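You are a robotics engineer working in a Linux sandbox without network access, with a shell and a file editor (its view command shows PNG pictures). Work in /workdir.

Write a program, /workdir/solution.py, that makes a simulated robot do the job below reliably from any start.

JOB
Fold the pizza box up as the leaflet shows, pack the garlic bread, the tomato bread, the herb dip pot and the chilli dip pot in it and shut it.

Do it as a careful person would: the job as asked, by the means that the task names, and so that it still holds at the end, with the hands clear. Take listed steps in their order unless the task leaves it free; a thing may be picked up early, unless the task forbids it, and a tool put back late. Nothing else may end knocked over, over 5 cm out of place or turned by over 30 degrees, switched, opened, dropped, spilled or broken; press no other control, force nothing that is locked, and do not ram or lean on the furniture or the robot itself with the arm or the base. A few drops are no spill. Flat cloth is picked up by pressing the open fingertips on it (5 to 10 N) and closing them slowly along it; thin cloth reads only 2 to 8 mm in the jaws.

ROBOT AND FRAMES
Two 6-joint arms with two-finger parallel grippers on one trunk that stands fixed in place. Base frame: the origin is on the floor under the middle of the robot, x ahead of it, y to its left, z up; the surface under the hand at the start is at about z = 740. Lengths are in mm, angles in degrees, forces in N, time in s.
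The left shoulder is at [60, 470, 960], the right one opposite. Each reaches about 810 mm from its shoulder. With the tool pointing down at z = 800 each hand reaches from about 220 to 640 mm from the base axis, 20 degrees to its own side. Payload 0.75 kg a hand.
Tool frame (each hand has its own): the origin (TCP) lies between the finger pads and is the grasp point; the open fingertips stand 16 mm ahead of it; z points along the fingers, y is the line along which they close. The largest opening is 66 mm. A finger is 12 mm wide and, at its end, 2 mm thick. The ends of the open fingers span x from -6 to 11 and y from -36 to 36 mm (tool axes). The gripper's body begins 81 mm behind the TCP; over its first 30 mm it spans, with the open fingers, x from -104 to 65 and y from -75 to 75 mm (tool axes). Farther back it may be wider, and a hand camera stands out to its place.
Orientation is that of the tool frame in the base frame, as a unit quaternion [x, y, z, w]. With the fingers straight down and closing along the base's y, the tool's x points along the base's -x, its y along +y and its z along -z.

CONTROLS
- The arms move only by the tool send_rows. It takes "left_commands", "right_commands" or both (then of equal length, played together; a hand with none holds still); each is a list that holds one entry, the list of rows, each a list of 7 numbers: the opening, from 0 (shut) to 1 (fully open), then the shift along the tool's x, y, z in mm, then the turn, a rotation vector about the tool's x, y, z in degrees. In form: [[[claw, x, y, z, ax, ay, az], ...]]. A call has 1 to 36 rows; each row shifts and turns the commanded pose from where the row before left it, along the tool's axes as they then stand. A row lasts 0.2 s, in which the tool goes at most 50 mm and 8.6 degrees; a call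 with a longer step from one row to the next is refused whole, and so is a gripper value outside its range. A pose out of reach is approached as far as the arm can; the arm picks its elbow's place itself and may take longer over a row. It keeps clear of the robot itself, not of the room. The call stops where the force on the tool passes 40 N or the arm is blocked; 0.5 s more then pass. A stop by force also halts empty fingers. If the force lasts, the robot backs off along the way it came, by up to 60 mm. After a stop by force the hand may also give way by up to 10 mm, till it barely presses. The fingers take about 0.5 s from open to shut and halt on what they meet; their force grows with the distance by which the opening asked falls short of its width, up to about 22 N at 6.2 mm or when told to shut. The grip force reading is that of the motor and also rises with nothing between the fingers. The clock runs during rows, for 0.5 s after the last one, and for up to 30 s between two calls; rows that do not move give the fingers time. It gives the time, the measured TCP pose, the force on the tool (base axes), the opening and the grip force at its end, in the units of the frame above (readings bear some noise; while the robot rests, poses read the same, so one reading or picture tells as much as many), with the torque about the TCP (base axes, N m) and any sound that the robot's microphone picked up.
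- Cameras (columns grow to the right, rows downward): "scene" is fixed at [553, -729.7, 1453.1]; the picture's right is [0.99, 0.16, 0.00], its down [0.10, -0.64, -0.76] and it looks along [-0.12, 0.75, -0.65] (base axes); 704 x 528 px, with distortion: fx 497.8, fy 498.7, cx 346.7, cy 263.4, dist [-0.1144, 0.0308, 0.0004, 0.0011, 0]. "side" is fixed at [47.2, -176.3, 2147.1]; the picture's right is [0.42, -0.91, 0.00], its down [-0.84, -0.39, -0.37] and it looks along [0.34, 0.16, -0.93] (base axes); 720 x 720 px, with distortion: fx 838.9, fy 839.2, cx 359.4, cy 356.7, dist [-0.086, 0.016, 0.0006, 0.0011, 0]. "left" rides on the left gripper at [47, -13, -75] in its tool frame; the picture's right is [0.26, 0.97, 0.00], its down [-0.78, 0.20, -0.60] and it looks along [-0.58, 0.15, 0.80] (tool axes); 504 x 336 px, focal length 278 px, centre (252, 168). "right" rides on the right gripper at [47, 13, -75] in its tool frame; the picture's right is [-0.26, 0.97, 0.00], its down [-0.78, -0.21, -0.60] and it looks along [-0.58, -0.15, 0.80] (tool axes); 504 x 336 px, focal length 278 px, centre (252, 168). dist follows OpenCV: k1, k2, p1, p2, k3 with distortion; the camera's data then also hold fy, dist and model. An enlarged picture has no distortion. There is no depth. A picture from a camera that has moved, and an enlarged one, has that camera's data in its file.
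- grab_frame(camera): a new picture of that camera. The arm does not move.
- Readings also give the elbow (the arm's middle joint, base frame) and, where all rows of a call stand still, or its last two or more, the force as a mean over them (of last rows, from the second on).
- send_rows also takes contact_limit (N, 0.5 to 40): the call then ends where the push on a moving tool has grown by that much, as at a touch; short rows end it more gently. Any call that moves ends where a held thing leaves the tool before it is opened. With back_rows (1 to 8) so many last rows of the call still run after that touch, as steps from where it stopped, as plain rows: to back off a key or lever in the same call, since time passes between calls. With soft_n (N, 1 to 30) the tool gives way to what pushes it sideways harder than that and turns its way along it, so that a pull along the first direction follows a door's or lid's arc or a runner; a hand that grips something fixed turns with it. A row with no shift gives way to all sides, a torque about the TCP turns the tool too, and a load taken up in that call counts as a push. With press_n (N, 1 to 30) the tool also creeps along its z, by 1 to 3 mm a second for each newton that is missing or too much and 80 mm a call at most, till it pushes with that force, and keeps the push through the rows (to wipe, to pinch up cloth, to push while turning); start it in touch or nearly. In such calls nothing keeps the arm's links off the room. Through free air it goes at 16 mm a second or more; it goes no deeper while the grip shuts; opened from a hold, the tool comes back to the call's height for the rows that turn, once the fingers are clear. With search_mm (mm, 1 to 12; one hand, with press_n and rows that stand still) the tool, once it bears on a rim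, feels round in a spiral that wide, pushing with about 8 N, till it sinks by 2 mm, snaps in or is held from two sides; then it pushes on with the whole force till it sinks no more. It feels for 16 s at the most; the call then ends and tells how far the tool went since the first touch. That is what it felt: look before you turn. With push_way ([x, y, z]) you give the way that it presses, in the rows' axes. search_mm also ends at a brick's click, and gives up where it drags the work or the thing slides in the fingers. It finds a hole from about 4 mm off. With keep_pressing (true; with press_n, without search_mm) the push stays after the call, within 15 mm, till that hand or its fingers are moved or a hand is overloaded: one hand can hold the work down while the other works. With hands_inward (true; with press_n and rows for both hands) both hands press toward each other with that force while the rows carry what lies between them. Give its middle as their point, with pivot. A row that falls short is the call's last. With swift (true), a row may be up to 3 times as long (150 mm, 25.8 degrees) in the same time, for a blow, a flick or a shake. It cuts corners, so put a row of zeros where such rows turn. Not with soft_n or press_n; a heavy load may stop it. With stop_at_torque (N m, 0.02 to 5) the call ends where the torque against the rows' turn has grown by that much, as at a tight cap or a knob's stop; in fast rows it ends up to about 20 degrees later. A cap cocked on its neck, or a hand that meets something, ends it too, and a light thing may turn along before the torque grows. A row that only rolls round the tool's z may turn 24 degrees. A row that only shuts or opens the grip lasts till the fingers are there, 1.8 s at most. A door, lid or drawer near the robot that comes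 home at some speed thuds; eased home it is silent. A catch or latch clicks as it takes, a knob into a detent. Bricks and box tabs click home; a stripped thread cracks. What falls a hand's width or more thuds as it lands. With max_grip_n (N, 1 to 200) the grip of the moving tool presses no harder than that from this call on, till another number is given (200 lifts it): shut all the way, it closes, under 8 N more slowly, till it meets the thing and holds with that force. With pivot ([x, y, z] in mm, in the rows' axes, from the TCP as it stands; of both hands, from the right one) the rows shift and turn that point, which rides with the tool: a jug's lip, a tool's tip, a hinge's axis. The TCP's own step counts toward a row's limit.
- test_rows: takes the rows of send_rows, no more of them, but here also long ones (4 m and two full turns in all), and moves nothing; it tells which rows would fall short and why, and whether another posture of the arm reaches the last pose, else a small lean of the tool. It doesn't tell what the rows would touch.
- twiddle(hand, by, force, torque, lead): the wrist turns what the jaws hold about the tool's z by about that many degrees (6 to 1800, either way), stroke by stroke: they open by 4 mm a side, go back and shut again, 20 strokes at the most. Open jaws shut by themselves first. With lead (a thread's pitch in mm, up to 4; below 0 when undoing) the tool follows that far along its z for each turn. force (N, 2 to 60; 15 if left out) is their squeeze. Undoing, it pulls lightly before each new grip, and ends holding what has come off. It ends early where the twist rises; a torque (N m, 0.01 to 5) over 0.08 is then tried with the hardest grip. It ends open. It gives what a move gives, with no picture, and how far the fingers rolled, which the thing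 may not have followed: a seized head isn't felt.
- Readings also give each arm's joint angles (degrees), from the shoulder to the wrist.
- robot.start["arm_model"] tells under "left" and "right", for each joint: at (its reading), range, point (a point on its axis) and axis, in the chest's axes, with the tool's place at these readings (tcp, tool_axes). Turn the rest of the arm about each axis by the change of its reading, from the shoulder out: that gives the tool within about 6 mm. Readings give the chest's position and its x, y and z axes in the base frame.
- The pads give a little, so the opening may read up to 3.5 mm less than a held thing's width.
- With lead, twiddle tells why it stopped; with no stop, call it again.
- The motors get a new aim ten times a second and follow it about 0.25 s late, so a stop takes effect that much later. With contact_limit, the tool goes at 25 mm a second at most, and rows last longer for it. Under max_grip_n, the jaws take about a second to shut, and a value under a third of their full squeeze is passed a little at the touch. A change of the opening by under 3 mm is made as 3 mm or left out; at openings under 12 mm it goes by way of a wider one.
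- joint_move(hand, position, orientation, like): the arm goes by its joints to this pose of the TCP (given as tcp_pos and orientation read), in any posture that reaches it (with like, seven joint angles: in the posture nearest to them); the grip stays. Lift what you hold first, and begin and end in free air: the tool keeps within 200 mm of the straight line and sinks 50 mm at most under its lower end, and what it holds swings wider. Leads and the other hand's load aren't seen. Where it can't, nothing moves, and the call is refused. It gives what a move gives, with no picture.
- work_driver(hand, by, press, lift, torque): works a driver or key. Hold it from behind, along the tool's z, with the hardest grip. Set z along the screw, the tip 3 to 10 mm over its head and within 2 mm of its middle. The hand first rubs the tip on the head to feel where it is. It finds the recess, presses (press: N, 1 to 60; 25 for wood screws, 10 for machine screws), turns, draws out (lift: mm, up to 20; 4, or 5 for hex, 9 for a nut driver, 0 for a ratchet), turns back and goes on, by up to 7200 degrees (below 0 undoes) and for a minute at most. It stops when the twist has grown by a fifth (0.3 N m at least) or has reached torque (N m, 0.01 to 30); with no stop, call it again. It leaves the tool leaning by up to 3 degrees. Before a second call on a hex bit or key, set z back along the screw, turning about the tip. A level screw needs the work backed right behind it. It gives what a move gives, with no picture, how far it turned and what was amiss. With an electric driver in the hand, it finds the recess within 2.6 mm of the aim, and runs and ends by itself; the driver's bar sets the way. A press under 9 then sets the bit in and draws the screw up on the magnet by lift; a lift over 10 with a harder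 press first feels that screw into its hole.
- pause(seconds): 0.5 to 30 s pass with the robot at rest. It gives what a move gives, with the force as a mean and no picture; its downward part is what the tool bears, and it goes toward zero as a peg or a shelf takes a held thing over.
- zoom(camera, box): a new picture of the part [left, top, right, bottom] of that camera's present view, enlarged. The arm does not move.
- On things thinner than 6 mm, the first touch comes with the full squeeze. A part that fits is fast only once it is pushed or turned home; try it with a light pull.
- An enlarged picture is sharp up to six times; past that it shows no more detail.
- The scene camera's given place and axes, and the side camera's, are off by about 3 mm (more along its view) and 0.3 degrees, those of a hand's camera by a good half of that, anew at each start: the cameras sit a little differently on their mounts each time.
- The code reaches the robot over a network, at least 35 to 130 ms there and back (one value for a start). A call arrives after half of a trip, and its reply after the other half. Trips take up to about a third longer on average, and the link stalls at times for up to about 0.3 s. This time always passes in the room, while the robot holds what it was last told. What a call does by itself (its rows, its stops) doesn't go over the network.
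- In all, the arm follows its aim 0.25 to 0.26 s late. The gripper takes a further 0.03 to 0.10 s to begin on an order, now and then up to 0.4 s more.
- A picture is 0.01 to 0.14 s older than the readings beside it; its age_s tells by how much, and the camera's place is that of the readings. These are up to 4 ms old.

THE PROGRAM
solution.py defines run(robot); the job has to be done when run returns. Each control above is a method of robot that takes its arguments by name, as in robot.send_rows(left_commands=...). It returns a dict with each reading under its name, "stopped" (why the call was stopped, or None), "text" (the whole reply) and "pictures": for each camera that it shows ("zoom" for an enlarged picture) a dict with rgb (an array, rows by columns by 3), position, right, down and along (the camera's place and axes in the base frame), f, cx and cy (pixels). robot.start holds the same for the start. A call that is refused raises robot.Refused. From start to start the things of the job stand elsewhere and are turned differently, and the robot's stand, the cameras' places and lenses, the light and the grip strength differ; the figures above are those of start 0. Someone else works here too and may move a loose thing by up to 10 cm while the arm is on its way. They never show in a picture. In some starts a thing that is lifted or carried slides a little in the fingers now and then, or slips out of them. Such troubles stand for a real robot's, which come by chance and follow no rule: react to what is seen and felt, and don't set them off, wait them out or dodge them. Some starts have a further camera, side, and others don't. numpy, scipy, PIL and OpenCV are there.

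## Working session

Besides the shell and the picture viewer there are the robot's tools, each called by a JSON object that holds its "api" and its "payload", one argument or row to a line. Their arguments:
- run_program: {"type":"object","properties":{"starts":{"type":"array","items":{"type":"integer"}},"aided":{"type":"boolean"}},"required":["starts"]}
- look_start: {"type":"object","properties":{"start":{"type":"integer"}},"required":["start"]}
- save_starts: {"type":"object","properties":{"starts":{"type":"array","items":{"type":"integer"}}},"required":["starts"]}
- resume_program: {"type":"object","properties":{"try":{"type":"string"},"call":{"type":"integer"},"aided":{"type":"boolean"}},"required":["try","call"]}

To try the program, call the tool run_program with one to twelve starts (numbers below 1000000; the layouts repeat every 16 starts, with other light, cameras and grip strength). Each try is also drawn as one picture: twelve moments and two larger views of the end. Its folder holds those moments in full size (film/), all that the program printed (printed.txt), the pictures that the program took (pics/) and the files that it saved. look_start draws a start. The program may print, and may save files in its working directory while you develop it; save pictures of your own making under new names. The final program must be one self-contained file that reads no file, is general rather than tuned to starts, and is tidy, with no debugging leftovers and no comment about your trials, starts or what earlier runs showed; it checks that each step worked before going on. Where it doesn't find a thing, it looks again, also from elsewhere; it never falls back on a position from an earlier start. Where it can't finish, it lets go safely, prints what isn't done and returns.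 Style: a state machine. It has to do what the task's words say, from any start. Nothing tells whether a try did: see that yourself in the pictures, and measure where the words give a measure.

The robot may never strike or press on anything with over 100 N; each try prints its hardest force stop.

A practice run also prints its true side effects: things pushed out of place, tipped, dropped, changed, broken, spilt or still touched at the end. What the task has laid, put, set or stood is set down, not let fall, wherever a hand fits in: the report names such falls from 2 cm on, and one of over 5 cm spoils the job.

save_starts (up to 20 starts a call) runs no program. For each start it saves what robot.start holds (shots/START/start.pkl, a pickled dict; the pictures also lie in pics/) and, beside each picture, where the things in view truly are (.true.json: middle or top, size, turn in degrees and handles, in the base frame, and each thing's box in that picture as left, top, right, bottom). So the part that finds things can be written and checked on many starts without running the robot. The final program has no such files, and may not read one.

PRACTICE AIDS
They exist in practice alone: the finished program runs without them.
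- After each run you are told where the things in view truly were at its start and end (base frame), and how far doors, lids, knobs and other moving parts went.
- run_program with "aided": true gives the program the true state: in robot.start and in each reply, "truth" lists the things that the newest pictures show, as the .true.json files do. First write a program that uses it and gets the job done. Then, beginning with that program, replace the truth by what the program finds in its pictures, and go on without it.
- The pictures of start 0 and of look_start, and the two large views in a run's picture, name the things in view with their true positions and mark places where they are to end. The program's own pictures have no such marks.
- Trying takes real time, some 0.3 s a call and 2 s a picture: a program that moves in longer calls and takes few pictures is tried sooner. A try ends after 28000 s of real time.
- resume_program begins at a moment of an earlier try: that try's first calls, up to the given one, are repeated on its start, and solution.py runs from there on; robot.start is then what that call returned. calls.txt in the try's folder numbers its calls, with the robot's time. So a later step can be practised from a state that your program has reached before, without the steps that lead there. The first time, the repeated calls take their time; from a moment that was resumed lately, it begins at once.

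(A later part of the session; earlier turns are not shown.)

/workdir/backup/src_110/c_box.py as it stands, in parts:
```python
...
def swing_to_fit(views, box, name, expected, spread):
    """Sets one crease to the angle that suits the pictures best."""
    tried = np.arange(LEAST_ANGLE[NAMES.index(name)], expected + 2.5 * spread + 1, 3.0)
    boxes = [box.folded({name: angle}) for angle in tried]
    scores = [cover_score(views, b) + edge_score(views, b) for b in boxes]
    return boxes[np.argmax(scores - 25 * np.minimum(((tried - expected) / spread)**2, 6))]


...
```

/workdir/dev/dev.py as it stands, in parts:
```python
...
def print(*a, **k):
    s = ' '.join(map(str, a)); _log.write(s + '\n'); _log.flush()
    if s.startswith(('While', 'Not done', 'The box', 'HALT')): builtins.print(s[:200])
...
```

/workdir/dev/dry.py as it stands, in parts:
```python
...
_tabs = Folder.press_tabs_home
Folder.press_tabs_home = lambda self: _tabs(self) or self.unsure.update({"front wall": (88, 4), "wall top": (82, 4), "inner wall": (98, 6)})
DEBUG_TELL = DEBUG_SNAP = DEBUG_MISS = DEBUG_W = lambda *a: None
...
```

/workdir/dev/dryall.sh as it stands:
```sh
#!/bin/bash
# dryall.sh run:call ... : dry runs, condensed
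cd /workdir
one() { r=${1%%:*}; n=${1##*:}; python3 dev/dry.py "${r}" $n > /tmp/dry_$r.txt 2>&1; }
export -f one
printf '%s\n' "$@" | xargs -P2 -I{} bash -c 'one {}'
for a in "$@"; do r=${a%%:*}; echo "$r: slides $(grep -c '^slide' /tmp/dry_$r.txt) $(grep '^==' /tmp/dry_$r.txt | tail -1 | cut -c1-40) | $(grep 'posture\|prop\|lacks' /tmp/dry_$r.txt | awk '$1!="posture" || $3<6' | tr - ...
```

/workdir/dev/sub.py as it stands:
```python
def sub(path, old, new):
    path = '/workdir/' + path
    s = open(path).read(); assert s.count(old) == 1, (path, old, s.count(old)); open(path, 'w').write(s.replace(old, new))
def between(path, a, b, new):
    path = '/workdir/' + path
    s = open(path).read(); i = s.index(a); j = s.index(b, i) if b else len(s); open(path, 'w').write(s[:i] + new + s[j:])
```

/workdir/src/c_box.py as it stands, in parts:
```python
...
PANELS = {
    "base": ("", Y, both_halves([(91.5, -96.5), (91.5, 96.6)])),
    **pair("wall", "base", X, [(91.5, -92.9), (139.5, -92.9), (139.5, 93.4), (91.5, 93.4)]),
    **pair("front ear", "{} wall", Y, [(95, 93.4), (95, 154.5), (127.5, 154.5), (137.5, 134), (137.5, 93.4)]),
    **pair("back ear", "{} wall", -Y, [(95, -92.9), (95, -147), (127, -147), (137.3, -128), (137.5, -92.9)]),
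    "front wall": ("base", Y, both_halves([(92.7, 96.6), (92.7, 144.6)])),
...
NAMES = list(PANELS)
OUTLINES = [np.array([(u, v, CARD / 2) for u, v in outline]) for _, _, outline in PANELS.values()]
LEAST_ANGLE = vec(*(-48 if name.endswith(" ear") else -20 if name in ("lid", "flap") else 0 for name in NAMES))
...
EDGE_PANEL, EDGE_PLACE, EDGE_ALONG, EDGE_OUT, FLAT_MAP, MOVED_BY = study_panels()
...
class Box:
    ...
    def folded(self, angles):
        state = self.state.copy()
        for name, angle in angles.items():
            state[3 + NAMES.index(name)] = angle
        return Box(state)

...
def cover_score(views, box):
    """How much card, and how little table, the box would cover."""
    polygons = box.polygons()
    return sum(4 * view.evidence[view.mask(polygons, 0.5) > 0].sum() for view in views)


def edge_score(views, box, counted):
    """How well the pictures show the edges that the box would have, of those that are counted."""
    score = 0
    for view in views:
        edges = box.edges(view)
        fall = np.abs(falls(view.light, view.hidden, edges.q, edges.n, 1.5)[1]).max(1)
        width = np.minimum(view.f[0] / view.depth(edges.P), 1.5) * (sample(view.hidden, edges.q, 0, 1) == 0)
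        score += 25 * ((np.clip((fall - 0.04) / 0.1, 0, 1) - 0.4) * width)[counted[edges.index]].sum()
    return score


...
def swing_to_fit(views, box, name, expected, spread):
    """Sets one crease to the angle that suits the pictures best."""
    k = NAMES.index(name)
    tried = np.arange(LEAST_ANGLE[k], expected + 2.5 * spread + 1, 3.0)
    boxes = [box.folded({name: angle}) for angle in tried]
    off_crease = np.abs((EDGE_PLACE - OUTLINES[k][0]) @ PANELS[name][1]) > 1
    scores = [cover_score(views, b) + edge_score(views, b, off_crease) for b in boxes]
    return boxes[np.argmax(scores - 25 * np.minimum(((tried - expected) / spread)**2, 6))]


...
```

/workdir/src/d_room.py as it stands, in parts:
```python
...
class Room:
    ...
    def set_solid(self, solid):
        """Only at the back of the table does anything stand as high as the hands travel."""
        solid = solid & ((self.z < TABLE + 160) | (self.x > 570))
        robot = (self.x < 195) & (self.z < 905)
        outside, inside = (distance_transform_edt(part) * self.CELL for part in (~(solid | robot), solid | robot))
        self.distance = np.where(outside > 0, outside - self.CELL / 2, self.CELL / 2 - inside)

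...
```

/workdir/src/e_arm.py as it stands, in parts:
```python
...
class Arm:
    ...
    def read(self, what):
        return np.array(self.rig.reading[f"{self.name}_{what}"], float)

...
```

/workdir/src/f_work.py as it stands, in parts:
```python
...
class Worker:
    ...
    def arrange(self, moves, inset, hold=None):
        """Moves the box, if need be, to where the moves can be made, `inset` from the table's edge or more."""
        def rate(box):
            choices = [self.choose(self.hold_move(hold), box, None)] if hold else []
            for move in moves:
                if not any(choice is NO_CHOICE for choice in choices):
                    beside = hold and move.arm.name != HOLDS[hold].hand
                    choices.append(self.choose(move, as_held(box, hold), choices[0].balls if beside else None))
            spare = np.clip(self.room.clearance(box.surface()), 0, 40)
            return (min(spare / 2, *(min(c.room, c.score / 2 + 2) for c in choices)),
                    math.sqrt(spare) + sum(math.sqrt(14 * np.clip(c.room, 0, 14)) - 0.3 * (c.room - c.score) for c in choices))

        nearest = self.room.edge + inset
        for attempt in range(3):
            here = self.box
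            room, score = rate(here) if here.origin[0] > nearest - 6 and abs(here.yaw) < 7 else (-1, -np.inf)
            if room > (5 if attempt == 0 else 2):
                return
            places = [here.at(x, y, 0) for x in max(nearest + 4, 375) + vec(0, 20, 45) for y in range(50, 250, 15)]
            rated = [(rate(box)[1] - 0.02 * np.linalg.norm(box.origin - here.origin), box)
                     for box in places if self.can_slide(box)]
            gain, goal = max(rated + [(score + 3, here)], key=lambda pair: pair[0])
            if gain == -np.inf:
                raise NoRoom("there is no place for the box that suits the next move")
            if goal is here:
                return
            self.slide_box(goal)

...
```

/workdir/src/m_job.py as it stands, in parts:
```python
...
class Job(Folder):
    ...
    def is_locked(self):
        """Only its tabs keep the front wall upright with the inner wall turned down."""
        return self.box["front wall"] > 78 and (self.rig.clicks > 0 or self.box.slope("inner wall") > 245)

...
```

```bash
cd /workdir && cat > /tmp/e8.py <<'EOF'
exec(open('dev/sub.py').read())
G, F, D, M, C = 'src/g_fold.py', 'src/f_work.py', 'src/d_room.py', 'src/m_job.py', 'src/c_box.py'
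sub(C, '''def edge_score(views, box, counted):
    """How well the pictures show the edges that the box would have, of those that are counted."""
    score = 0
    for view in views:
        edges = box.edges(view)
''', '''def edge_score(views, box, name):
    """How well the pictures show the edges that tell a panel's angle. The lid's print would pass for inner ones."""
    score, off_crease = 0, np.abs((EDGE_PLACE - OUTLINES[NAMES.index(name)][0]) @ PANELS[name][1]) > 1
    for view in views:
        edges = box.edges(view)
        counted = off_crease[edges.index] & (edges.outer | (name != "lid"))
''')
sub(C, '[counted[edges.index]].sum()', '[counted].sum()')
between(C, '    k = NAMES.index(name)\n    tried = np.arange(LEAST_ANGLE[k]', '    return boxes[np.argmax', '''    tried = np.arange(LEAST_ANGLE[NAMES.index(name)], expected + 2.5 * spread + 1, 3.0)
    boxes = [box.folded({name: angle}) for angle in tried]
    scores = [cover_score(views, b) + edge_score(views, b, name) for b in boxes]
''')
sub(M, 'return self.box["front wall"] > 78 and', 'return self.box["front wall"] > 75 and')
sub('dev/dry.py', '''self.unsure.update({"front wall": (88, 4), "wall top": (82, 4), "inner wall": (98, 6)})''', '''self.unsure.update({"front wall": (88, 4), "wall top": (86, 4), "inner wall": (94, 6)})''')
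EOF
python3 /tmp/e8.py; dev/dryall.sh 110_start{161,162,163,165,167,168,169,170,171,173,174,175}:60 2>&1 | cut -c1-220; python3 dev/dry.py 110_start174 506 fold_wings | cut -c1-150; python3 dev/dry.py 102_start3 348 raise_lid | cut -c1-150
```

```text
110_start161: slides 6 == check @603 t=1017 cpu=15 [420. 170.   |  posture right 5 0 posture right 0 10  | The box is folded, packed and shut. 
110_start162: slides 6 == check @597 t=1009 cpu=13 [420. 125.   |  posture right 3 0  | The box is folded, packed and shut. 
110_start163: slides 7 == check @613 t=1041 cpu=15 [375. 215.   |  posture right 2 0  | The box is folded, packed and shut. 
110_start165: slides 8 == check @613 t=1032 cpu=13 [419. 200.   |  | The box is folded, packed and shut. 
110_start167: slides 5 == check @584 t=978 cpu=10 [420. 125.    |  posture right 1 0  | The box is folded, packed and shut. 
110_start168: slides 8 == check @614 t=1039 cpu=16 [419. 185.   |  posture right 3 0 posture left 4 7  | The box is folded, packed and shut. 
110_start169: slides 5 == check @589 t=980 cpu=10 [420. 140.    |  posture right 3 0  | The box is folded, packed and shut. 
110_start170: slides 8 == check @626 t=1058 cpu=10 [420. 155.   |  posture right 3 0  | The box is folded, packed and shut. 
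110_start171: slides 8 == check @617 t=1055 cpu=15 [419. 185.   |  posture right 5 21  | The box is folded, packed and shut. 
110_start173: slides 7 == check @618 t=1041 cpu=10 [395. 185.   |  posture left 5 0 posture left 3 0 posture right 3 0  | The box is folded, packed and shut. 
110_start174: slides 7 == check @611 t=1027 cpu=13 [375. 200.   |  posture right 3 0  | The box is folded, packed and shut. 
110_start175: slides 6 == check @595 t=1010 cpu=12 [420. 170.   |  posture right 5 0  | The box is folded, packed and shut. 
resume 110_start174 506
== raise_lid @506 t=0 cpu=0 [372.4 129.7  -0.2]
   posture right 11 14
== raise_lid @528 t=32 cpu=1 [372.4 129.7  -0.2]
   pinch the flap 8
   pinch the flap 8
== fold_wings @549 t=78 cpu=1 [372.4 129.7  -0.2]
HALT
resume 102_start3 348
== lock_front @348 t=0 cpu=0 [403.5 101.7   8.6]
slide [403.5 101.7   8.6] to [375. 110.   0.]
   posture right 6 0
== lock_front @403 t=113 cpu=1 [375. 110.   0.]
== raise_lid @410 t=126 cpu=1 [375. 110.   0.]
HALT
```

```bash
cd /workdir && for s in 161 167 170; do EXTRA=/workdir/dev/why.py python3 dev/dry.py 110_start$s 60 2>&1 | grep -A1 "posture [a-z]* [0-5] " | grep -v "^--" | tr -s ' \n' ' ' | cut -c1-300; echo; done; for s in 161 162 163 165 167 168 169 170 171 173 175; do grep -h -B0 "posture [a-z]* [0-4] \|lacks" runs/110_start$s/log.txt | tr -s ' \n' ' '; done
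```

```text
 posture right 5 0 limits <lambda> lock_front high 10 posture right 0 10 limits prepare bend q5 0 other 14 

 posture right 1 0 limits <lambda> lock_front low 12 high 6 q5 12 room 3 

 posture right 3 0 limits <lambda> lock_front low 12 high 8 q5 12 room 3 

 posture right 2 0  posture right 1 0  posture right 3 0 -- posture right 2 0  posture right 3 0  posture right 2 0  posture right 2 0  posture left 1 14 -- posture right 3 0  posture right 0 5 
```

```bash
cd /workdir && sed -i 's/robot = (self.x < 195)/robot = (self.x < 200)/' src/d_room.py && sed -i 's/+ vec(0, 20, 45) for y in/+ vec(0, 12, 25, 45) for y in/' src/f_work.py && grep -n "x < 200" src/d_room.py; python3 - <<'EOF'
import numpy as np
print((100+10*np.arange(12))[(100+10*np.arange(12))<200].max(), (100+10*np.arange(12))[(100+10*np.arange(12))<195].max(), (100+10*np.arange(12))[(100+10*np.arange(12))<185].max())
EOF
```

```text
119:        robot = (self.x < 200) & (self.z < 905)
190 190 180
```

```bash
cd /workdir && wc -l src/*.py && cat build.sh && grep -n "200" src/d_room.py
```

```text
   164 src/a_geom.py
    99 src/b_cam.py
   305 src/c_box.py
   151 src/d_room.py
   276 src/e_arm.py
   345 src/f_work.py
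   434 src/g_fold.py
   363 src/m_job.py
  2137 total
#!/bin/bash
# build.sh dev "DEV.update(...)" : dev build;  build.sh : final build
cd /workdir
if [ -n "$1" ]; then (cat src/*.py dev/dev.py; echo "$2") > solution.py; else cat src/*.py | grep -v 'DEBUG' > solution.py; fi
python3 -m py_compile solution.py
33:    if (on_box & (view.card > 0.5)).sum() > 200:
119:        robot = (self.x < 200) & (self.z < 905)
```

```bash
cd /workdir && cat src/d_room.py
```

```text
# ------------------------------------------------------ the things to be packed

# Length, width and height, and the place in the box.
THINGS = {"garlic bread": (vec(89, 48, 20), (35, 24)), "tomato bread": (vec(89, 48, 20), (-35, 24)),
          "herb dip pot": (vec(53, 53, 22), (35, -53)), "chilli dip pot": (vec(53, 53, 22), (-35, -53))}


class Thing(namedtuple("Thing", "name x y yaw score")):
    """A bread or a pot where it was seen. A bread's length lies along `yaw`."""

    @property
    def is_bread(self):
        return "bread" in self.name

    @property
    def p(self):
        return vec(self.x, self.y, TABLE)

    def ring(self, z, scale=1.0):
        a = np.linspace(0, 2 * math.pi, 28, endpoint=False)
        round_ = np.column_stack([np.cos(a), np.sin(a), 0 * a])
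        shape = np.sign(round_) * np.abs(round_)**(0.75 if self.is_bread else 1) * THINGS[self.name][0] / 2
        return self.p + z * Z + scale * shape @ rz(math.radians(self.yaw)).T


def strange(view, box):
    """Up to 1 where a picture shows something that is neither table nor card, -1 on those, 0 on the robot."""
    chroma = np.log((view.smooth[..., ::2] + 8) / (view.smooth[..., 1:2] + 8))
    coloured = np.maximum(view.card, (chroma < -0.12).all(-1))
    pale = np.clip((view.smooth.min(-1) - 130) / 60, 0, 1)
    result = np.maximum(coloured, 0.7 * pale) * (1 - view.table) - view.table
    on_box = cv2.dilate(view.mask(box.polygons()), np.ones((5, 5))) > 0
    if (on_box & (view.card > 0.5)).sum() > 200:
        plain = on_box & (view.card > 0.5)
        off = chroma - np.median(chroma[plain], 0)
        deeper, other = off @ [0.8, -0.6], off @ [0.6, 0.8]
        lit = view.light > np.median(view.light[plain]) - 0.25
        odd = np.maximum(np.maximum(np.abs(other) / 0.09, -deeper / 0.18), deeper / np.where(lit, 0.16, 0.4))
        result = np.where(on_box, np.clip(3 * (odd - 1), -1, 1) * (1 - view.table) * (1 - view.hidden), result)
    return result.astype(np.float32)


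def search_thing(views, box, name, around, reach, taken):
    """The best match for a thing's shape within `reach` of a place, other than the things `taken`."""
    mm, n = 3.0, int(reach / 3) + 24
    corner, shape = around[:2] - n * mm, (2 * n + 1, 2 * n + 1)
    maps = [strange(view, box) for view in views]
    tops = np.array([view.from_above(m, corner, shape, mm, TABLE + 20) for view, m in zip(views, maps)])
    evidence = (tops.sum(0) / np.maximum(np.abs(tops).sum(0), 0.7)).astype(np.float32)
    places = corner + mm * np.indices(shape).transpose(1, 2, 0)
    allowed = np.linalg.norm(places - around[:2], axis=-1) <= reach
    for other in taken:
        allowed &= np.linalg.norm(places - other.p[:2], axis=-1) > 42
    best = Thing(name, *around[:2], 0, -1)
    for yaw in range(0, 180, 10) if best.is_bread else [0]:
        inner = np.zeros((47, 47), np.uint8)
        cv2.fillPoly(inner, [np.round(Thing(name, 0, 0, yaw, 0).ring(0)[:, 1::-1] / mm + 23).astype(np.int32)], 1)
        rim = cv2.dilate(inner, cv2.getStructuringElement(cv2.MORPH_ELLIPSE, (11, 11))) - inner
        kernel = (inner / inner.sum() - rim / rim.sum()).astype(np.float32) / 2
        score = np.where(allowed, cv2.filter2D(evidence, -1, kernel, borderType=cv2.BORDER_CONSTANT), -1)
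        at = np.unravel_index(np.argmax(score), shape)
        if score[at] > best.score:
            best = Thing(name, *places[at], yaw, score[at])

    def covered(x):
        thing, total = best._replace(x=x[0], y=x[1], yaw=x[2]), 0
        body = np.r_[thing.ring(THINGS[name][0][2], 0.97), thing.ring(2, 0.97 if thing.is_bread else 0.82)]
        for view, m in zip(views, maps):
            if view.depth(body).min() > 20:
                mask = np.zeros(m.shape, np.uint8)
                cv2.fillConvexPoly(mask, cv2.convexHull(((view.project(body) - 0.5) * 16).astype(np.int32)), 1, shift=4)
                total += m[mask > 0].sum()
        return total - 0.5 * ((x - best[1:4])**2).sum()

    return Thing(name, *climb(covered, vec(*best[1:4]), [X, Y, 2 * Z][:2 + best.is_bread], 4, 0.5), best.score)


def redness(views, thing):
    """How much more red than green the top of a thing looks."""
    values = []
    for view in views:
        q = view.project(np.concatenate([thing.ring(20, scale) for scale in (0.3, 0.55, 0.8)]))
        red, green = (sample(view.smooth[..., c], q) + 8 for c in (0, 1))
        values += np.log(red / green)[(sample(view.hidden, q, 0, 1) == 0) & (sample(view.table, q) < 0.5)].tolist()
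    return np.mean(values) if values else 0.0


def search_things(views, box):
    """Finds four things on the table. The longer two are the breads, and colour tells the rest."""
    names, spots = list(THINGS), []
    for _ in names:
        spots.append(max((search_thing(views, box, name, vec(500, y), 330, spots) for name in names[::2] for y in (330, -160)),
                         key=lambda thing: thing.score))
    matches = sorted(([search_thing(views, box, name, spot.p, 20, []) for name in names[::2]] for spot in spots),
                     key=lambda match: match[1].score - match[0].score)
    found = [thing for kind in (0, 1) for thing in sorted((match[kind] for match in matches[2 * kind:2 * kind + 2]),
                                                          key=lambda thing: redness(views, thing))]
    return [thing._replace(name=name) for name, thing in zip(names, found)]


# ------------------------------------------------------------------ the room

class Room:
    """What stands in the hands' way. A place is free once the table has been seen through it."""

    CORNER, SHAPE, CELL = vec(100, -700, TABLE), (80, 140, 42), 10.0

    def __init__(self):
        self.x, self.y, self.z = self.CORNER[:, None, None, None] + self.CELL * np.indices(self.SHAPE)
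        self.free = np.zeros(self.SHAPE, bool)
        self.blue = np.zeros(self.SHAPE[:2], bool)
        self.things = {}
        self.edge = None
        self.set_solid((self.x > 590 + 0.35 * (self.z - TABLE)) | (self.y < -340) & (self.z < TABLE + 160))

    def set_solid(self, solid):
        """Only at the back of the table does anything stand as high as the hands travel."""
        solid = solid & ((self.z < TABLE + 160) | (self.x > 570))
        robot = (self.x < 200) & (self.z < 905)
        outside, inside = (distance_transform_edt(part) * self.CELL for part in (~(solid | robot), solid | robot))
        self.distance = np.where(outside > 0, outside - self.CELL / 2, self.CELL / 2 - inside)

    def carve(self, view, box):
        through = cv2.erode(np.maximum(view.table, view.card * view.mask(box.polygons())), np.ones((3, 3)))
        self.blue |= view.from_above(view.table, self.CORNER, self.SHAPE[:2], self.CELL, TABLE) > 0.9
        for k, z in enumerate(self.z[0, 0]):
            if z < view.p[2] - 30:
                self.free[..., k] |= view.from_above(through, self.CORNER, self.SHAPE[:2], self.CELL, z) > 0.9

    def build(self):
        """What is not free and stands on the table is solid. It may lean away from the robot."""
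        rows = self.blue.sum(0) > 8
        self.edge = np.percentile(self.x[self.blue.argmax(0), 0, 0][rows], 25) - self.CELL / 2
        floor = ~self.free[..., 0] & (self.x[..., 0] > self.edge + 25)
        for thing in self.things.values():
            floor &= np.hypot(self.x[..., 0] - thing.x, self.y[..., 0] - thing.y) > THINGS[thing.name][0][0] / 2 + 28
        solid = np.zeros(self.SHAPE, bool)
        solid[..., 0] = cv2.morphologyEx(floor.astype(np.uint8), cv2.MORPH_OPEN, np.ones((3, 3)))
        for k in range(1, self.SHAPE[2]):
            solid[..., k] = ~self.free[..., k] & (solid[..., k - 1] | np.roll(solid[..., k - 1], k % 2, 0))
        self.set_solid(solid)

    def clearance(self, P, radii=0.0, but=None):
        """The least distance of some balls from what stands in the room, but for one of the things."""
        least = (map_coordinates(self.distance, ((P - self.CORNER) / self.CELL).T, order=1, mode="nearest") - radii).min()
        for thing in self.things.values():
            if thing.name != but and np.abs(P - thing.p).max(1).min() < 130:
                least = min(least, (cdist(P, thing.ring(12, 0.8)).min(1) - radii).min() - 8)
        return least
```

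```bash
cd /workdir && sed -i 's/CORNER, SHAPE, CELL = vec(100, -700, TABLE)/CORNER, SHAPE, CELL = vec(105, -700, TABLE)/' src/d_room.py && cat dev/dryall.sh && (time dev/dryall.sh 110_start{161,162,163,165,167,168,169,170,171,173,174,175}:60 095_start{4,6}:60 072_start0:60 102_start12:60) 2>&1 | cut -c1-220 | tail -80
```

```text
#!/bin/bash
# dryall.sh run:call ... : dry runs, condensed
cd /workdir
one() { r=${1%%:*}; n=${1##*:}; python3 dev/dry.py "${r}" $n > /tmp/dry_$r.txt 2>&1; }
export -f one
printf '%s\n' "$@" | xargs -P2 -I{} bash -c 'one {}'
for a in "$@"; do r=${a%%:*}; echo "$r: slides $(grep -c '^slide' /tmp/dry_$r.txt) $(grep '^==' /tmp/dry_$r.txt | tail -1 | cut -c1-40) | $(grep 'posture\|prop\|lacks' /tmp/dry_$r.txt | awk '$1!="posture" || $3<6' | tr -s ' \n' ' ' | cut -c1-150) | $(grep -A1 'While\|Not done\|The box\|Error' /tmp/dry_$r.txt | tr '\n' ' ' | cut -c1-200)"; done
110_start161: slides 8 == check @613 t=1025 cpu=21 [420. 125.   |  | The box is folded, packed and shut. 
110_start162: slides 8 == check @615 t=1033 cpu=20 [420. 170.   |  posture right 5 0  | The box is folded, packed and shut. 
110_start163: slides 9 == check @631 t=1068 cpu=22 [375. 215.   |  posture right 4 0  | The box is folded, packed and shut. 
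110_start165: slides 8 == check @625 t=1064 cpu=17 [419. 200.   |  | The box is folded, packed and shut. 
110_start167: slides 7 == check @617 t=1041 cpu=13 [420. 125.   |  | The box is folded, packed and shut. 
110_start168: slides 8 == check @614 t=1039 cpu=22 [419. 185.   |  posture right 3 0 posture left 4 7  | The box is folded, packed and shut. 
110_start169: slides 8 == check @625 t=1040 cpu=14 [375. 215.   |  posture right 5 0 posture right 4 0  | The box is folded, packed and shut. 
110_start170: slides 9 == check @626 t=1050 cpu=14 [420. 155.   |  posture right 2 0  | The box is folded, packed and shut. 
110_start171: slides 7 == check @615 t=1051 cpu=21 [419. 185.   |  posture right 5 0 posture right 5 21  | The box is folded, packed and shut. 
110_start173: slides 8 == check @626 t=1050 cpu=12 [420. 125.   |  posture left 5 0 posture left 3 0 posture right 3 0  | The box is folded, packed and shut. 
110_start174: slides 8 == check @619 t=1037 cpu=17 [375. 200.   |  | The box is folded, packed and shut. 
110_start175: slides 7 == check @603 t=1017 cpu=17 [420. 170.   |  | The box is folded, packed and shut. 
095_start4: slides 8 == check @625 t=1059 cpu=18 [375. 215.   |  | The box is folded, packed and shut. 
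095_start6: slides 6 == check @605 t=1023 cpu=16 [429. 200.   |  | The box is folded, packed and shut. 
072_start0: slides 7 == check @605 t=1018 cpu=15 [375. 185.   |  | The box is folded, packed and shut. 
102_start12: slides 6 == check @603 t=1023 cpu=19 [399. 185.   |  | The box is folded, packed and shut. 

real	2m26.596s
user	4m39.246s
sys	0m1.418s
```

```bash
cd /workdir && cat src/f_work.py
```

```text
# ------------------------------------------------- planning, looking and holding

# A move that one arm may make in several postures. `options` lists (cost, posture), `way(posture, box)`
# gives its stations in the room, and the balls from index `shun` on have to keep clear of the box.
Move = namedtuple("Move", "arm options way shun but", defaults=(FINGERS, None))
Choice = namedtuple("Choice", "score room posture balls")
Hold = namedtuple("Hold", "hand spot gap force options")
NO_CHOICE = Choice(-np.inf, -1, None, None)
TOUCHING = len(RADII) - 1
# The share of the way by which dragged card stays behind the fingers.
SLIP = 0.12


def across(out, leans=(0, 8, 16, 24, 32)):
    """Postures that close along `out`, with the wrist leaning to either side."""
    return [(0.6 * abs(lean), turn(out, lean) @ axes(s * cross(out, Z)))
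            for s in (1, -1) for lean in sorted({*leans, *(-x for x in leans)})]


def on_box(arm, options, way, shun=FINGERS):
    """A move whose stations are given in the box's frame."""
    return Move(arm, options, lambda posture, box: box.place(way(posture)), shun)


def corner_lift(R):
    """How much higher than its lowest corner the middle of a leaning fingertip is."""
    return 5.5 * abs(R[2, 0]) * Z


HOLDS = {
    "lid's end": Hold("right", vec(0, -300, 3), 50, 20, [(0.3 * lean + 6 * (s > 0), axes(s * Y, -lean * Y))
                                                         for s in (1, -1) for lean in (10, 20, 30)]),
    "front": Hold("left", vec(0, 170, 3), 50, 20, [(0, axes(s * Y, 15 * Y)) for s in (1, -1)]),
    "floor from behind": Hold("right", vec(0, -55, 2), 12, 18, [(0.3 * t, turn(Y, -t) @ axes(-Y, -lean * Y))
                                                                for lean in (25, 32, 39) for t in (0, 10, 20)]),
    "floor from the front": Hold("left", vec(0, -60, 3.5), 0, 20, [(c, turn(X, -38) @ R) for c, R in across(Y, (0, 8))]),
    "lid": Hold("left", vec(0, -155, 0), 10, 18, [(0.3 * abs(lean - 40), axes(-Y, lean * Y)) for lean in (35, 40, 45)]),
}


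def as_held(box, hold):
    return box.folded({"back wall": 0, "lid": 0}) if hold == "lid" else box


class Worker:
    """What the robot knows of box and room, and the moves that all steps of the job share."""

    def __init__(self, robot):
        self.rig = Rig(robot)
        self.left, self.right = self.rig.arms
        self.scene = View(robot.start["pictures"]["scene"])
        self.room = Room()
        self.box = None
        self.unsure = {}
        self.holding = None
        self.locked = self.just_found = False

    def other(self, arm):
        return self.right if arm is self.left else self.left

    def go(self, arm, *way, **options):
        arm.move(*self.box.place(way), **options)

    # Planning

    def other_balls(self, arm):
        other = self.other(arm)
        return other.balls(other.aim, other.gap)

    def clearance(self, arm, q, gap, obstacles, shun=0, but=None):
        """The least distance of an arm from table, room, box and other arm."""
        balls, (surface, others) = arm.balls(q, gap), obstacles
        least = min(self.room.clearance(balls, RADII, but), (balls[:, 2] - RADII - TABLE)[FINGERS:].min())
        if surface is not None:
            least = min(least, (cdist(balls[shun:], surface).min(1) - RADII[shun:]).min())
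        if others is not None:
            least = min(least, (cdist(balls, others) - RADII - RADII[:, None]).min())
        return least

    def choose(self, move, box, others):
        """The posture that leaves the most room, in the joints and around the arm, for its cost."""
        best, obstacles = NO_CHOICE, (box and box.surface(), others)
        for cost, posture in sorted(move.options, key=lambda option: option[0]):
            q, room = None, 22
            for station in move.way(posture, box):
                if room <= max(best.score + cost, 0):
                    break
                q = move.arm.solve(station.p, station.R, q, rounds=2)
                if q is None:
                    room = -1
                    break
                lead = q if station.push is None else q + give_way(move.arm.shoulder, q, station.push)
                room = min(room, np.degrees(min((lead - LOW).min(), (HIGH - lead).min(), min(q[4], lead[4]) - 0.09, 0.8 * (q[2] - 0.4))))
                gap = OPEN if station.gap is None else station.gap
                room = min(room, self.clearance(move.arm, q, gap, obstacles, move.shun, move.but) + 3)
            if room > max(best.score + cost, 0):
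                best = Choice(room - cost, room, posture, move.arm.balls(q, gap))
        return best

    def posture_for(self, move):
        choice = self.choose(move, self.box, self.other_balls(move.arm))
        if choice is NO_CHOICE:
            raise Trouble(f"the {move.arm.name} arm has no room for its move")
        DEBUG(*(["   posture", move.arm.name, round(choice.room), round(choice.room - choice.score)] if choice.room < 12 else []))
        return choice.posture

    def swing(self, arm, goal, lowest=85):
        """Goes up, across and down to a station in the room, high enough to clear everything."""
        if not arm.push.any() and arm.is_astray():
            DEBUG("   astray", arm.name, arm.pose()[0] - arm.aimed()[0])
            arm.resync()
        obstacles, best = (self.box and self.box.surface(), self.other_balls(arm)), (np.inf, None, None)
        gap = arm.gap if goal.gap is None else goal.gap
        for via, height in product(range(3), range(lowest, 300, 45)):
            ends = [self.above(arm, *arm.aimed(), height, arm.aim), self.above(arm, goal.p, goal.R, height, None)]
            if ends[0] is None or ends[1] is None:
                continue
            detours = [], [self.home_joints(arm)], [q - vec(0, 0.35, 0, 0, 0, 0) for _, q in ends]
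            stops = [ends[0][1], *detours[via], ends[1][1]]
            way = stops[:1] + [q for a, b in zip(stops, stops[1:]) for q, _, _ in arm.sweep(a, b, gap, 1.3)]
            rooms = vec(*(min(self.clearance(arm, q, gap, obstacles), arm.pose_at(q)[0][2] - TABLE - 25) for q in way))
            steps = np.arange(len(way))
            lack = (np.minimum(np.minimum(rooms[0] + 3 * steps, rooms[-1] + 3 * steps[::-1]), 14) - rooms).max()
            if lack < best[0]:
                best = (lack, ends[0][0], stops)
            if lack < 1:
                break
        lack, top, stops = best
        DEBUG(*(["   swing", arm.name, "lacks", lack] if lack > 4 else []))
        if lack > 17:
            raise Trouble(f"the {arm.name} arm has no free way to {np.round(goal.p)}")
        path = arm.line([At(top, push=NO_PUSH)])
        for a, b in zip([path[-1][0], *stops[1:]], stops[1:]):
            path += arm.sweep(a, b, gap)
        arm.trim = np.zeros(6)
        self.rig.play({arm: path + arm.line([At(goal.p)], start=path[-1])})

    @staticmethod
    def above(arm, p, R, height, like):
        """A place that the arm can reach at that height, over p if it can, and its joints there."""
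        p = vec(p[0], p[1], max(p[2], TABLE + height))
        for back in range(0, 61, 12):
            place = p + back * unit((arm.shoulder - p) * [1, 1, 0])
            q = arm.solve(place, R, like)
            if q is not None and (q[2] > 0.35 or like is not None):
                return place, q
        return None

    @staticmethod
    def home_joints(arm):
        return arm.solve(vec(310, 440 * arm.side, TABLE + 260), axes(X))

    def is_parked(self, arm):
        return np.abs(arm.aim - self.home_joints(arm)).max() < 0.05

    def park(self, arm):
        if not self.is_parked(arm):
            self.swing(arm, At(*arm.pose_at(self.home_joints(arm)), OPEN), 130)

    def arrange(self, moves, inset, hold=None):
        """Moves the box, if need be, to where the moves can be made, `inset` from the table's edge or more."""
        def rate(box):
            choices = [self.choose(self.hold_move(hold), box, None)] if hold else []
            for move in moves:
                if not any(choice is NO_CHOICE for choice in choices):
                    beside = hold and move.arm.name != HOLDS[hold].hand
                    choices.append(self.choose(move, as_held(box, hold), choices[0].balls if beside else None))
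            spare = np.clip(self.room.clearance(box.surface()), 0, 40)
            return (min(spare / 2, *(min(c.room, c.score / 2 + 2) for c in choices)),
                    math.sqrt(spare) + sum(math.sqrt(14 * np.clip(c.room, 0, 14)) - 0.3 * (c.room - c.score) for c in choices))

        nearest = self.room.edge + inset
        for attempt in range(3):
            here = self.box
            room, score = rate(here) if here.origin[0] > nearest - 6 and abs(here.yaw) < 7 else (-1, -np.inf)
            if room > (5 if attempt == 0 else 2):
                return
            places = [here.at(x, y, 0) for x in max(nearest + 4, 375) + vec(0, 12, 25, 45) for y in range(50, 250, 15)]
            rated = [(rate(box)[1] - 0.02 * np.linalg.norm(box.origin - here.origin), box)
                     for box in places if self.can_slide(box)]
            gain, goal = max(rated + [(score + 3, here)], key=lambda pair: pair[0])
            if gain == -np.inf:
                raise NoRoom("there is no place for the box that suits the next move")
            if goal is here:
                return
            self.slide_box(goal)

    def can_slide(self, goal):
        """Whether the box, on its way there, keeps clear of what else is on the table."""
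        rooms = [self.room.clearance(Box(self.box.state + t * (goal.state - self.box.state)).surface())
                 for t in (0, 0.33, 0.67, 1)]
        return min(rooms[1:3]) > min(rooms[0] - 2, 5) and rooms[3] > 8

    def slide_box(self, goal):
        """Takes the locked box along by its front wall. Before that it is dragged, by both hands if it has to turn."""
        DEBUG("slide", self.box.state[:3], "to", goal.state[:3])
        spots = {self.left: vec(0, 93, 27) if self.locked else vec(0, 30, CARD)}
        if not self.locked and abs(self.box.yaw - goal.yaw) > 4:
            spots[self.right] = vec(0, -250, CARD)
        self.release()
        self.park(self.right)
        ways, beyond = {}, Box(goal.state + (0 if self.locked else SLIP) * (goal.state - self.box.state))
        for arm, spot in spots.items():
            def way(R, box):
                return [b.place([At(spot + corner_lift(R), R, 30 if self.locked else 50)])[0] for b in (box, beyond)]

            R = self.hover(Move(arm, across(Y) if self.locked else across(X) + across(Y), way))
            ways[arm] = start, end = way(R, self.box)
            if self.locked:
                arm.move(start)
                self.pinch(arm, "the front wall", 5)
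            else:
                arm.move(At(start.p + 6 * Z), start._replace(step=3), At(push=-10 * Z))
        rows = 6 + int(max(np.linalg.norm(end.p - start.p) for start, end in ways.values()) / 7)
        self.rig.play({arm: arm.line([At(end.p, end.R, push=arm.push + (2 if self.locked else 5) * unit(end.p - start.p),
                                         rows=rows), At(rows=2)]) for arm, (start, end) in ways.items()})
        self.box = goal
        if self.locked:
            # A pinch works the inner wall up a little, and a push takes it down again.
            self.left.move(At(push=-15 * Z, rows=3), At(rows=2))
        for arm, (start, _) in ways.items():
            arm.leave(start.gap)
        self.park(self.right)
        self.inspect(self.left, 25)

    # Looking

    def look(self, arm, leeway=4):
        """Brings the box up to date from a picture of a hand's camera."""
        seen = track([arm.view()], self.box, leeway, self.unsure)
        DEBUG_LOOK(self, arm, seen, leeway)
        if seen.count / max(seen.share, 0.01) < 15 and leeway < 10:
            return
        trusted, self.just_found = self.just_found and leeway < 10, False
        if seen.share >= 0.6:
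            self.box, self.unsure = seen.box, {}
        elif not trusted:
            raise Trouble("the box does not look as expected")

    def face(self, arm, target, heading, distance=290):
        """Brings a hand's camera to look down at a place in the room, along a level heading if it can."""
        def way(posture, box):
            spin, lean, farther = posture
            R = axes(turn(Z, spin) @ heading, lean * unit((arm.shoulder - target) * [1, 1, 0]))
            sight = R @ unit(vec(-0.5, 0.1 * arm.side, 0.85))
            return [At(target - (distance + farther) * sight + R @ vec(-44, 13 * arm.side, 89), R, OPEN)]

        move = Move(arm, [(abs(spin) / 5 + lean / 3 + farther / 10, (spin, lean, farther)) for lean in (0, 15, 30)
                          for spin in (0, 25, -25, 50, -50, 90, -90) for farther in (0, 60, 120)], way, 0)
        self.swing(arm, way(self.posture_for(move), self.box)[0])

    def inspect(self, arm, leeway=10, target=None):
        """Looks at the box from its own end of the table."""
        target = target or ((0, 80, 10) if arm is self.left else (0, -240, 10))
        self.face(arm, self.box.P(*target), -arm.side * self.box.V, 290 if arm is self.left else 320)
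        self.look(arm, leeway)

    def scene_view(self):
        view = View(self.rig.call("grab_frame", camera="scene")["pictures"]["scene"])
        view.doubt = vec(3, 3, 3)
        return view.placed(self.scene.p, self.scene.R)

    def find_box_again(self):
        """Looks for the box with both hands and the scene camera, doubting the creases last worked on."""
        self.park(self.left)
        self.park(self.right)
        views = [self.scene_view()]
        for arm, v in ((self.left, 40), (self.right, -150)):
            self.face(arm, self.box.P(0, v, 0), -arm.side * self.box.V, 400)
            views.append(arm.view())
            self.park(arm)
        doubted = {name: (angle, max(spread, 15)) for name, (angle, spread) in self.unsure.items()}
        seen = track(views, self.box, 25, doubted)
        if seen.share < 0.8:
            doubted = {**{name: (self.box[name], 15) for name in NAMES if self.box[name]}, **doubted}
            seen = max(seen, track(views, search_near(views, seen.box), 20, doubted), key=lambda s: s.count)
        DEBUG_LOOK(self, None, seen, 25, views)
        self.box, self.unsure, self.just_found = seen.box, {}, seen.share > 0.8

    # Holding and getting ready

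    def pinch(self, arm, what, least=0.8, **options):
        arm.grip(0, max_grip_n=200, **options)
        DEBUG("   pinch", what, arm.width())
        if arm.width() < least:
            raise Trouble(f"the {arm.name} hand has missed {what}")

    def hold_move(self, name):
        hold = HOLDS[name]
        return on_box(getattr(self.rig, hold.hand), hold.options, lambda R: [
            At(hold.spot + corner_lift(R) + up * Z, R, hold.gap) for up in (70, 0)])

    def hold(self, name):
        """Has one hand press a part of the box on the table."""
        self.release()
        move = self.hold_move(name)
        over, down = move.way(self.posture_for(move), self.box)
        self.swing(move.arm, over)
        self.holding = name
        move.arm.move(At(down.p + 5 * Z), down._replace(step=3), At(push=-HOLDS[name].force * Z))
        if name == "lid":
            self.box, self.unsure["base"] = as_held(self.box, name), (6, 8)

    def release(self):
        if self.holding:
            name, self.holding = self.holding, None
            if name == "lid":
                self.box = self.box.folded({"base": 0})
                self.unsure.pop("base", None)
                self.unsure.update({"back wall": (15, 12), "lid": (-2, 6)})
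            getattr(self.rig, HOLDS[name].hand).leave(up=75)

    def hover(self, move, up=60):
        """Chooses a posture, goes over the move's first station and looks. Returns the posture."""
        posture = self.posture_for(move)
        first = move.way(posture, self.box)[0]
        self.swing(move.arm, first._replace(p=first.p + up * Z, gap=OPEN))
        self.look(move.arm, 10 if self.unsure else 4)
        first = move.way(posture, self.box)[0]
        move.arm.move(At(first.p + up * Z, first.R, first.gap))
        return posture

    def prepare(self, move, hold=None, inset=95, also=(), up=60):
        """Gets box and other hand ready for a move, and hovers over its first station."""
        self.arrange([move, *also], inset, hold)
        held = hold and hold == self.holding and self.other(move.arm).push.any()
        if not held or self.choose(move, self.box, self.other_balls(move.arm)).room < 8:
            self.release()
            self.park(move.arm if hold else self.other(move.arm))
            if hold:
                self.hold(hold)
        return self.hover(move, up)

    def back_off(self):
        """After trouble: lets go of the box and draws both hands clear."""
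        for arm in self.rig.arms:
            p, R = arm.aimed()
            if not self.is_parked(arm):
                arm.move(At(gap=min(arm.width() + 16, OPEN), push=NO_PUSH, rows=3), max_grip_n=200)
                clear = self.above(arm, p - 45 * R[:, 2], R, 0, arm.aim)
                if clear:
                    arm.move(At(clear[0]), step=10)
        self.release()
```

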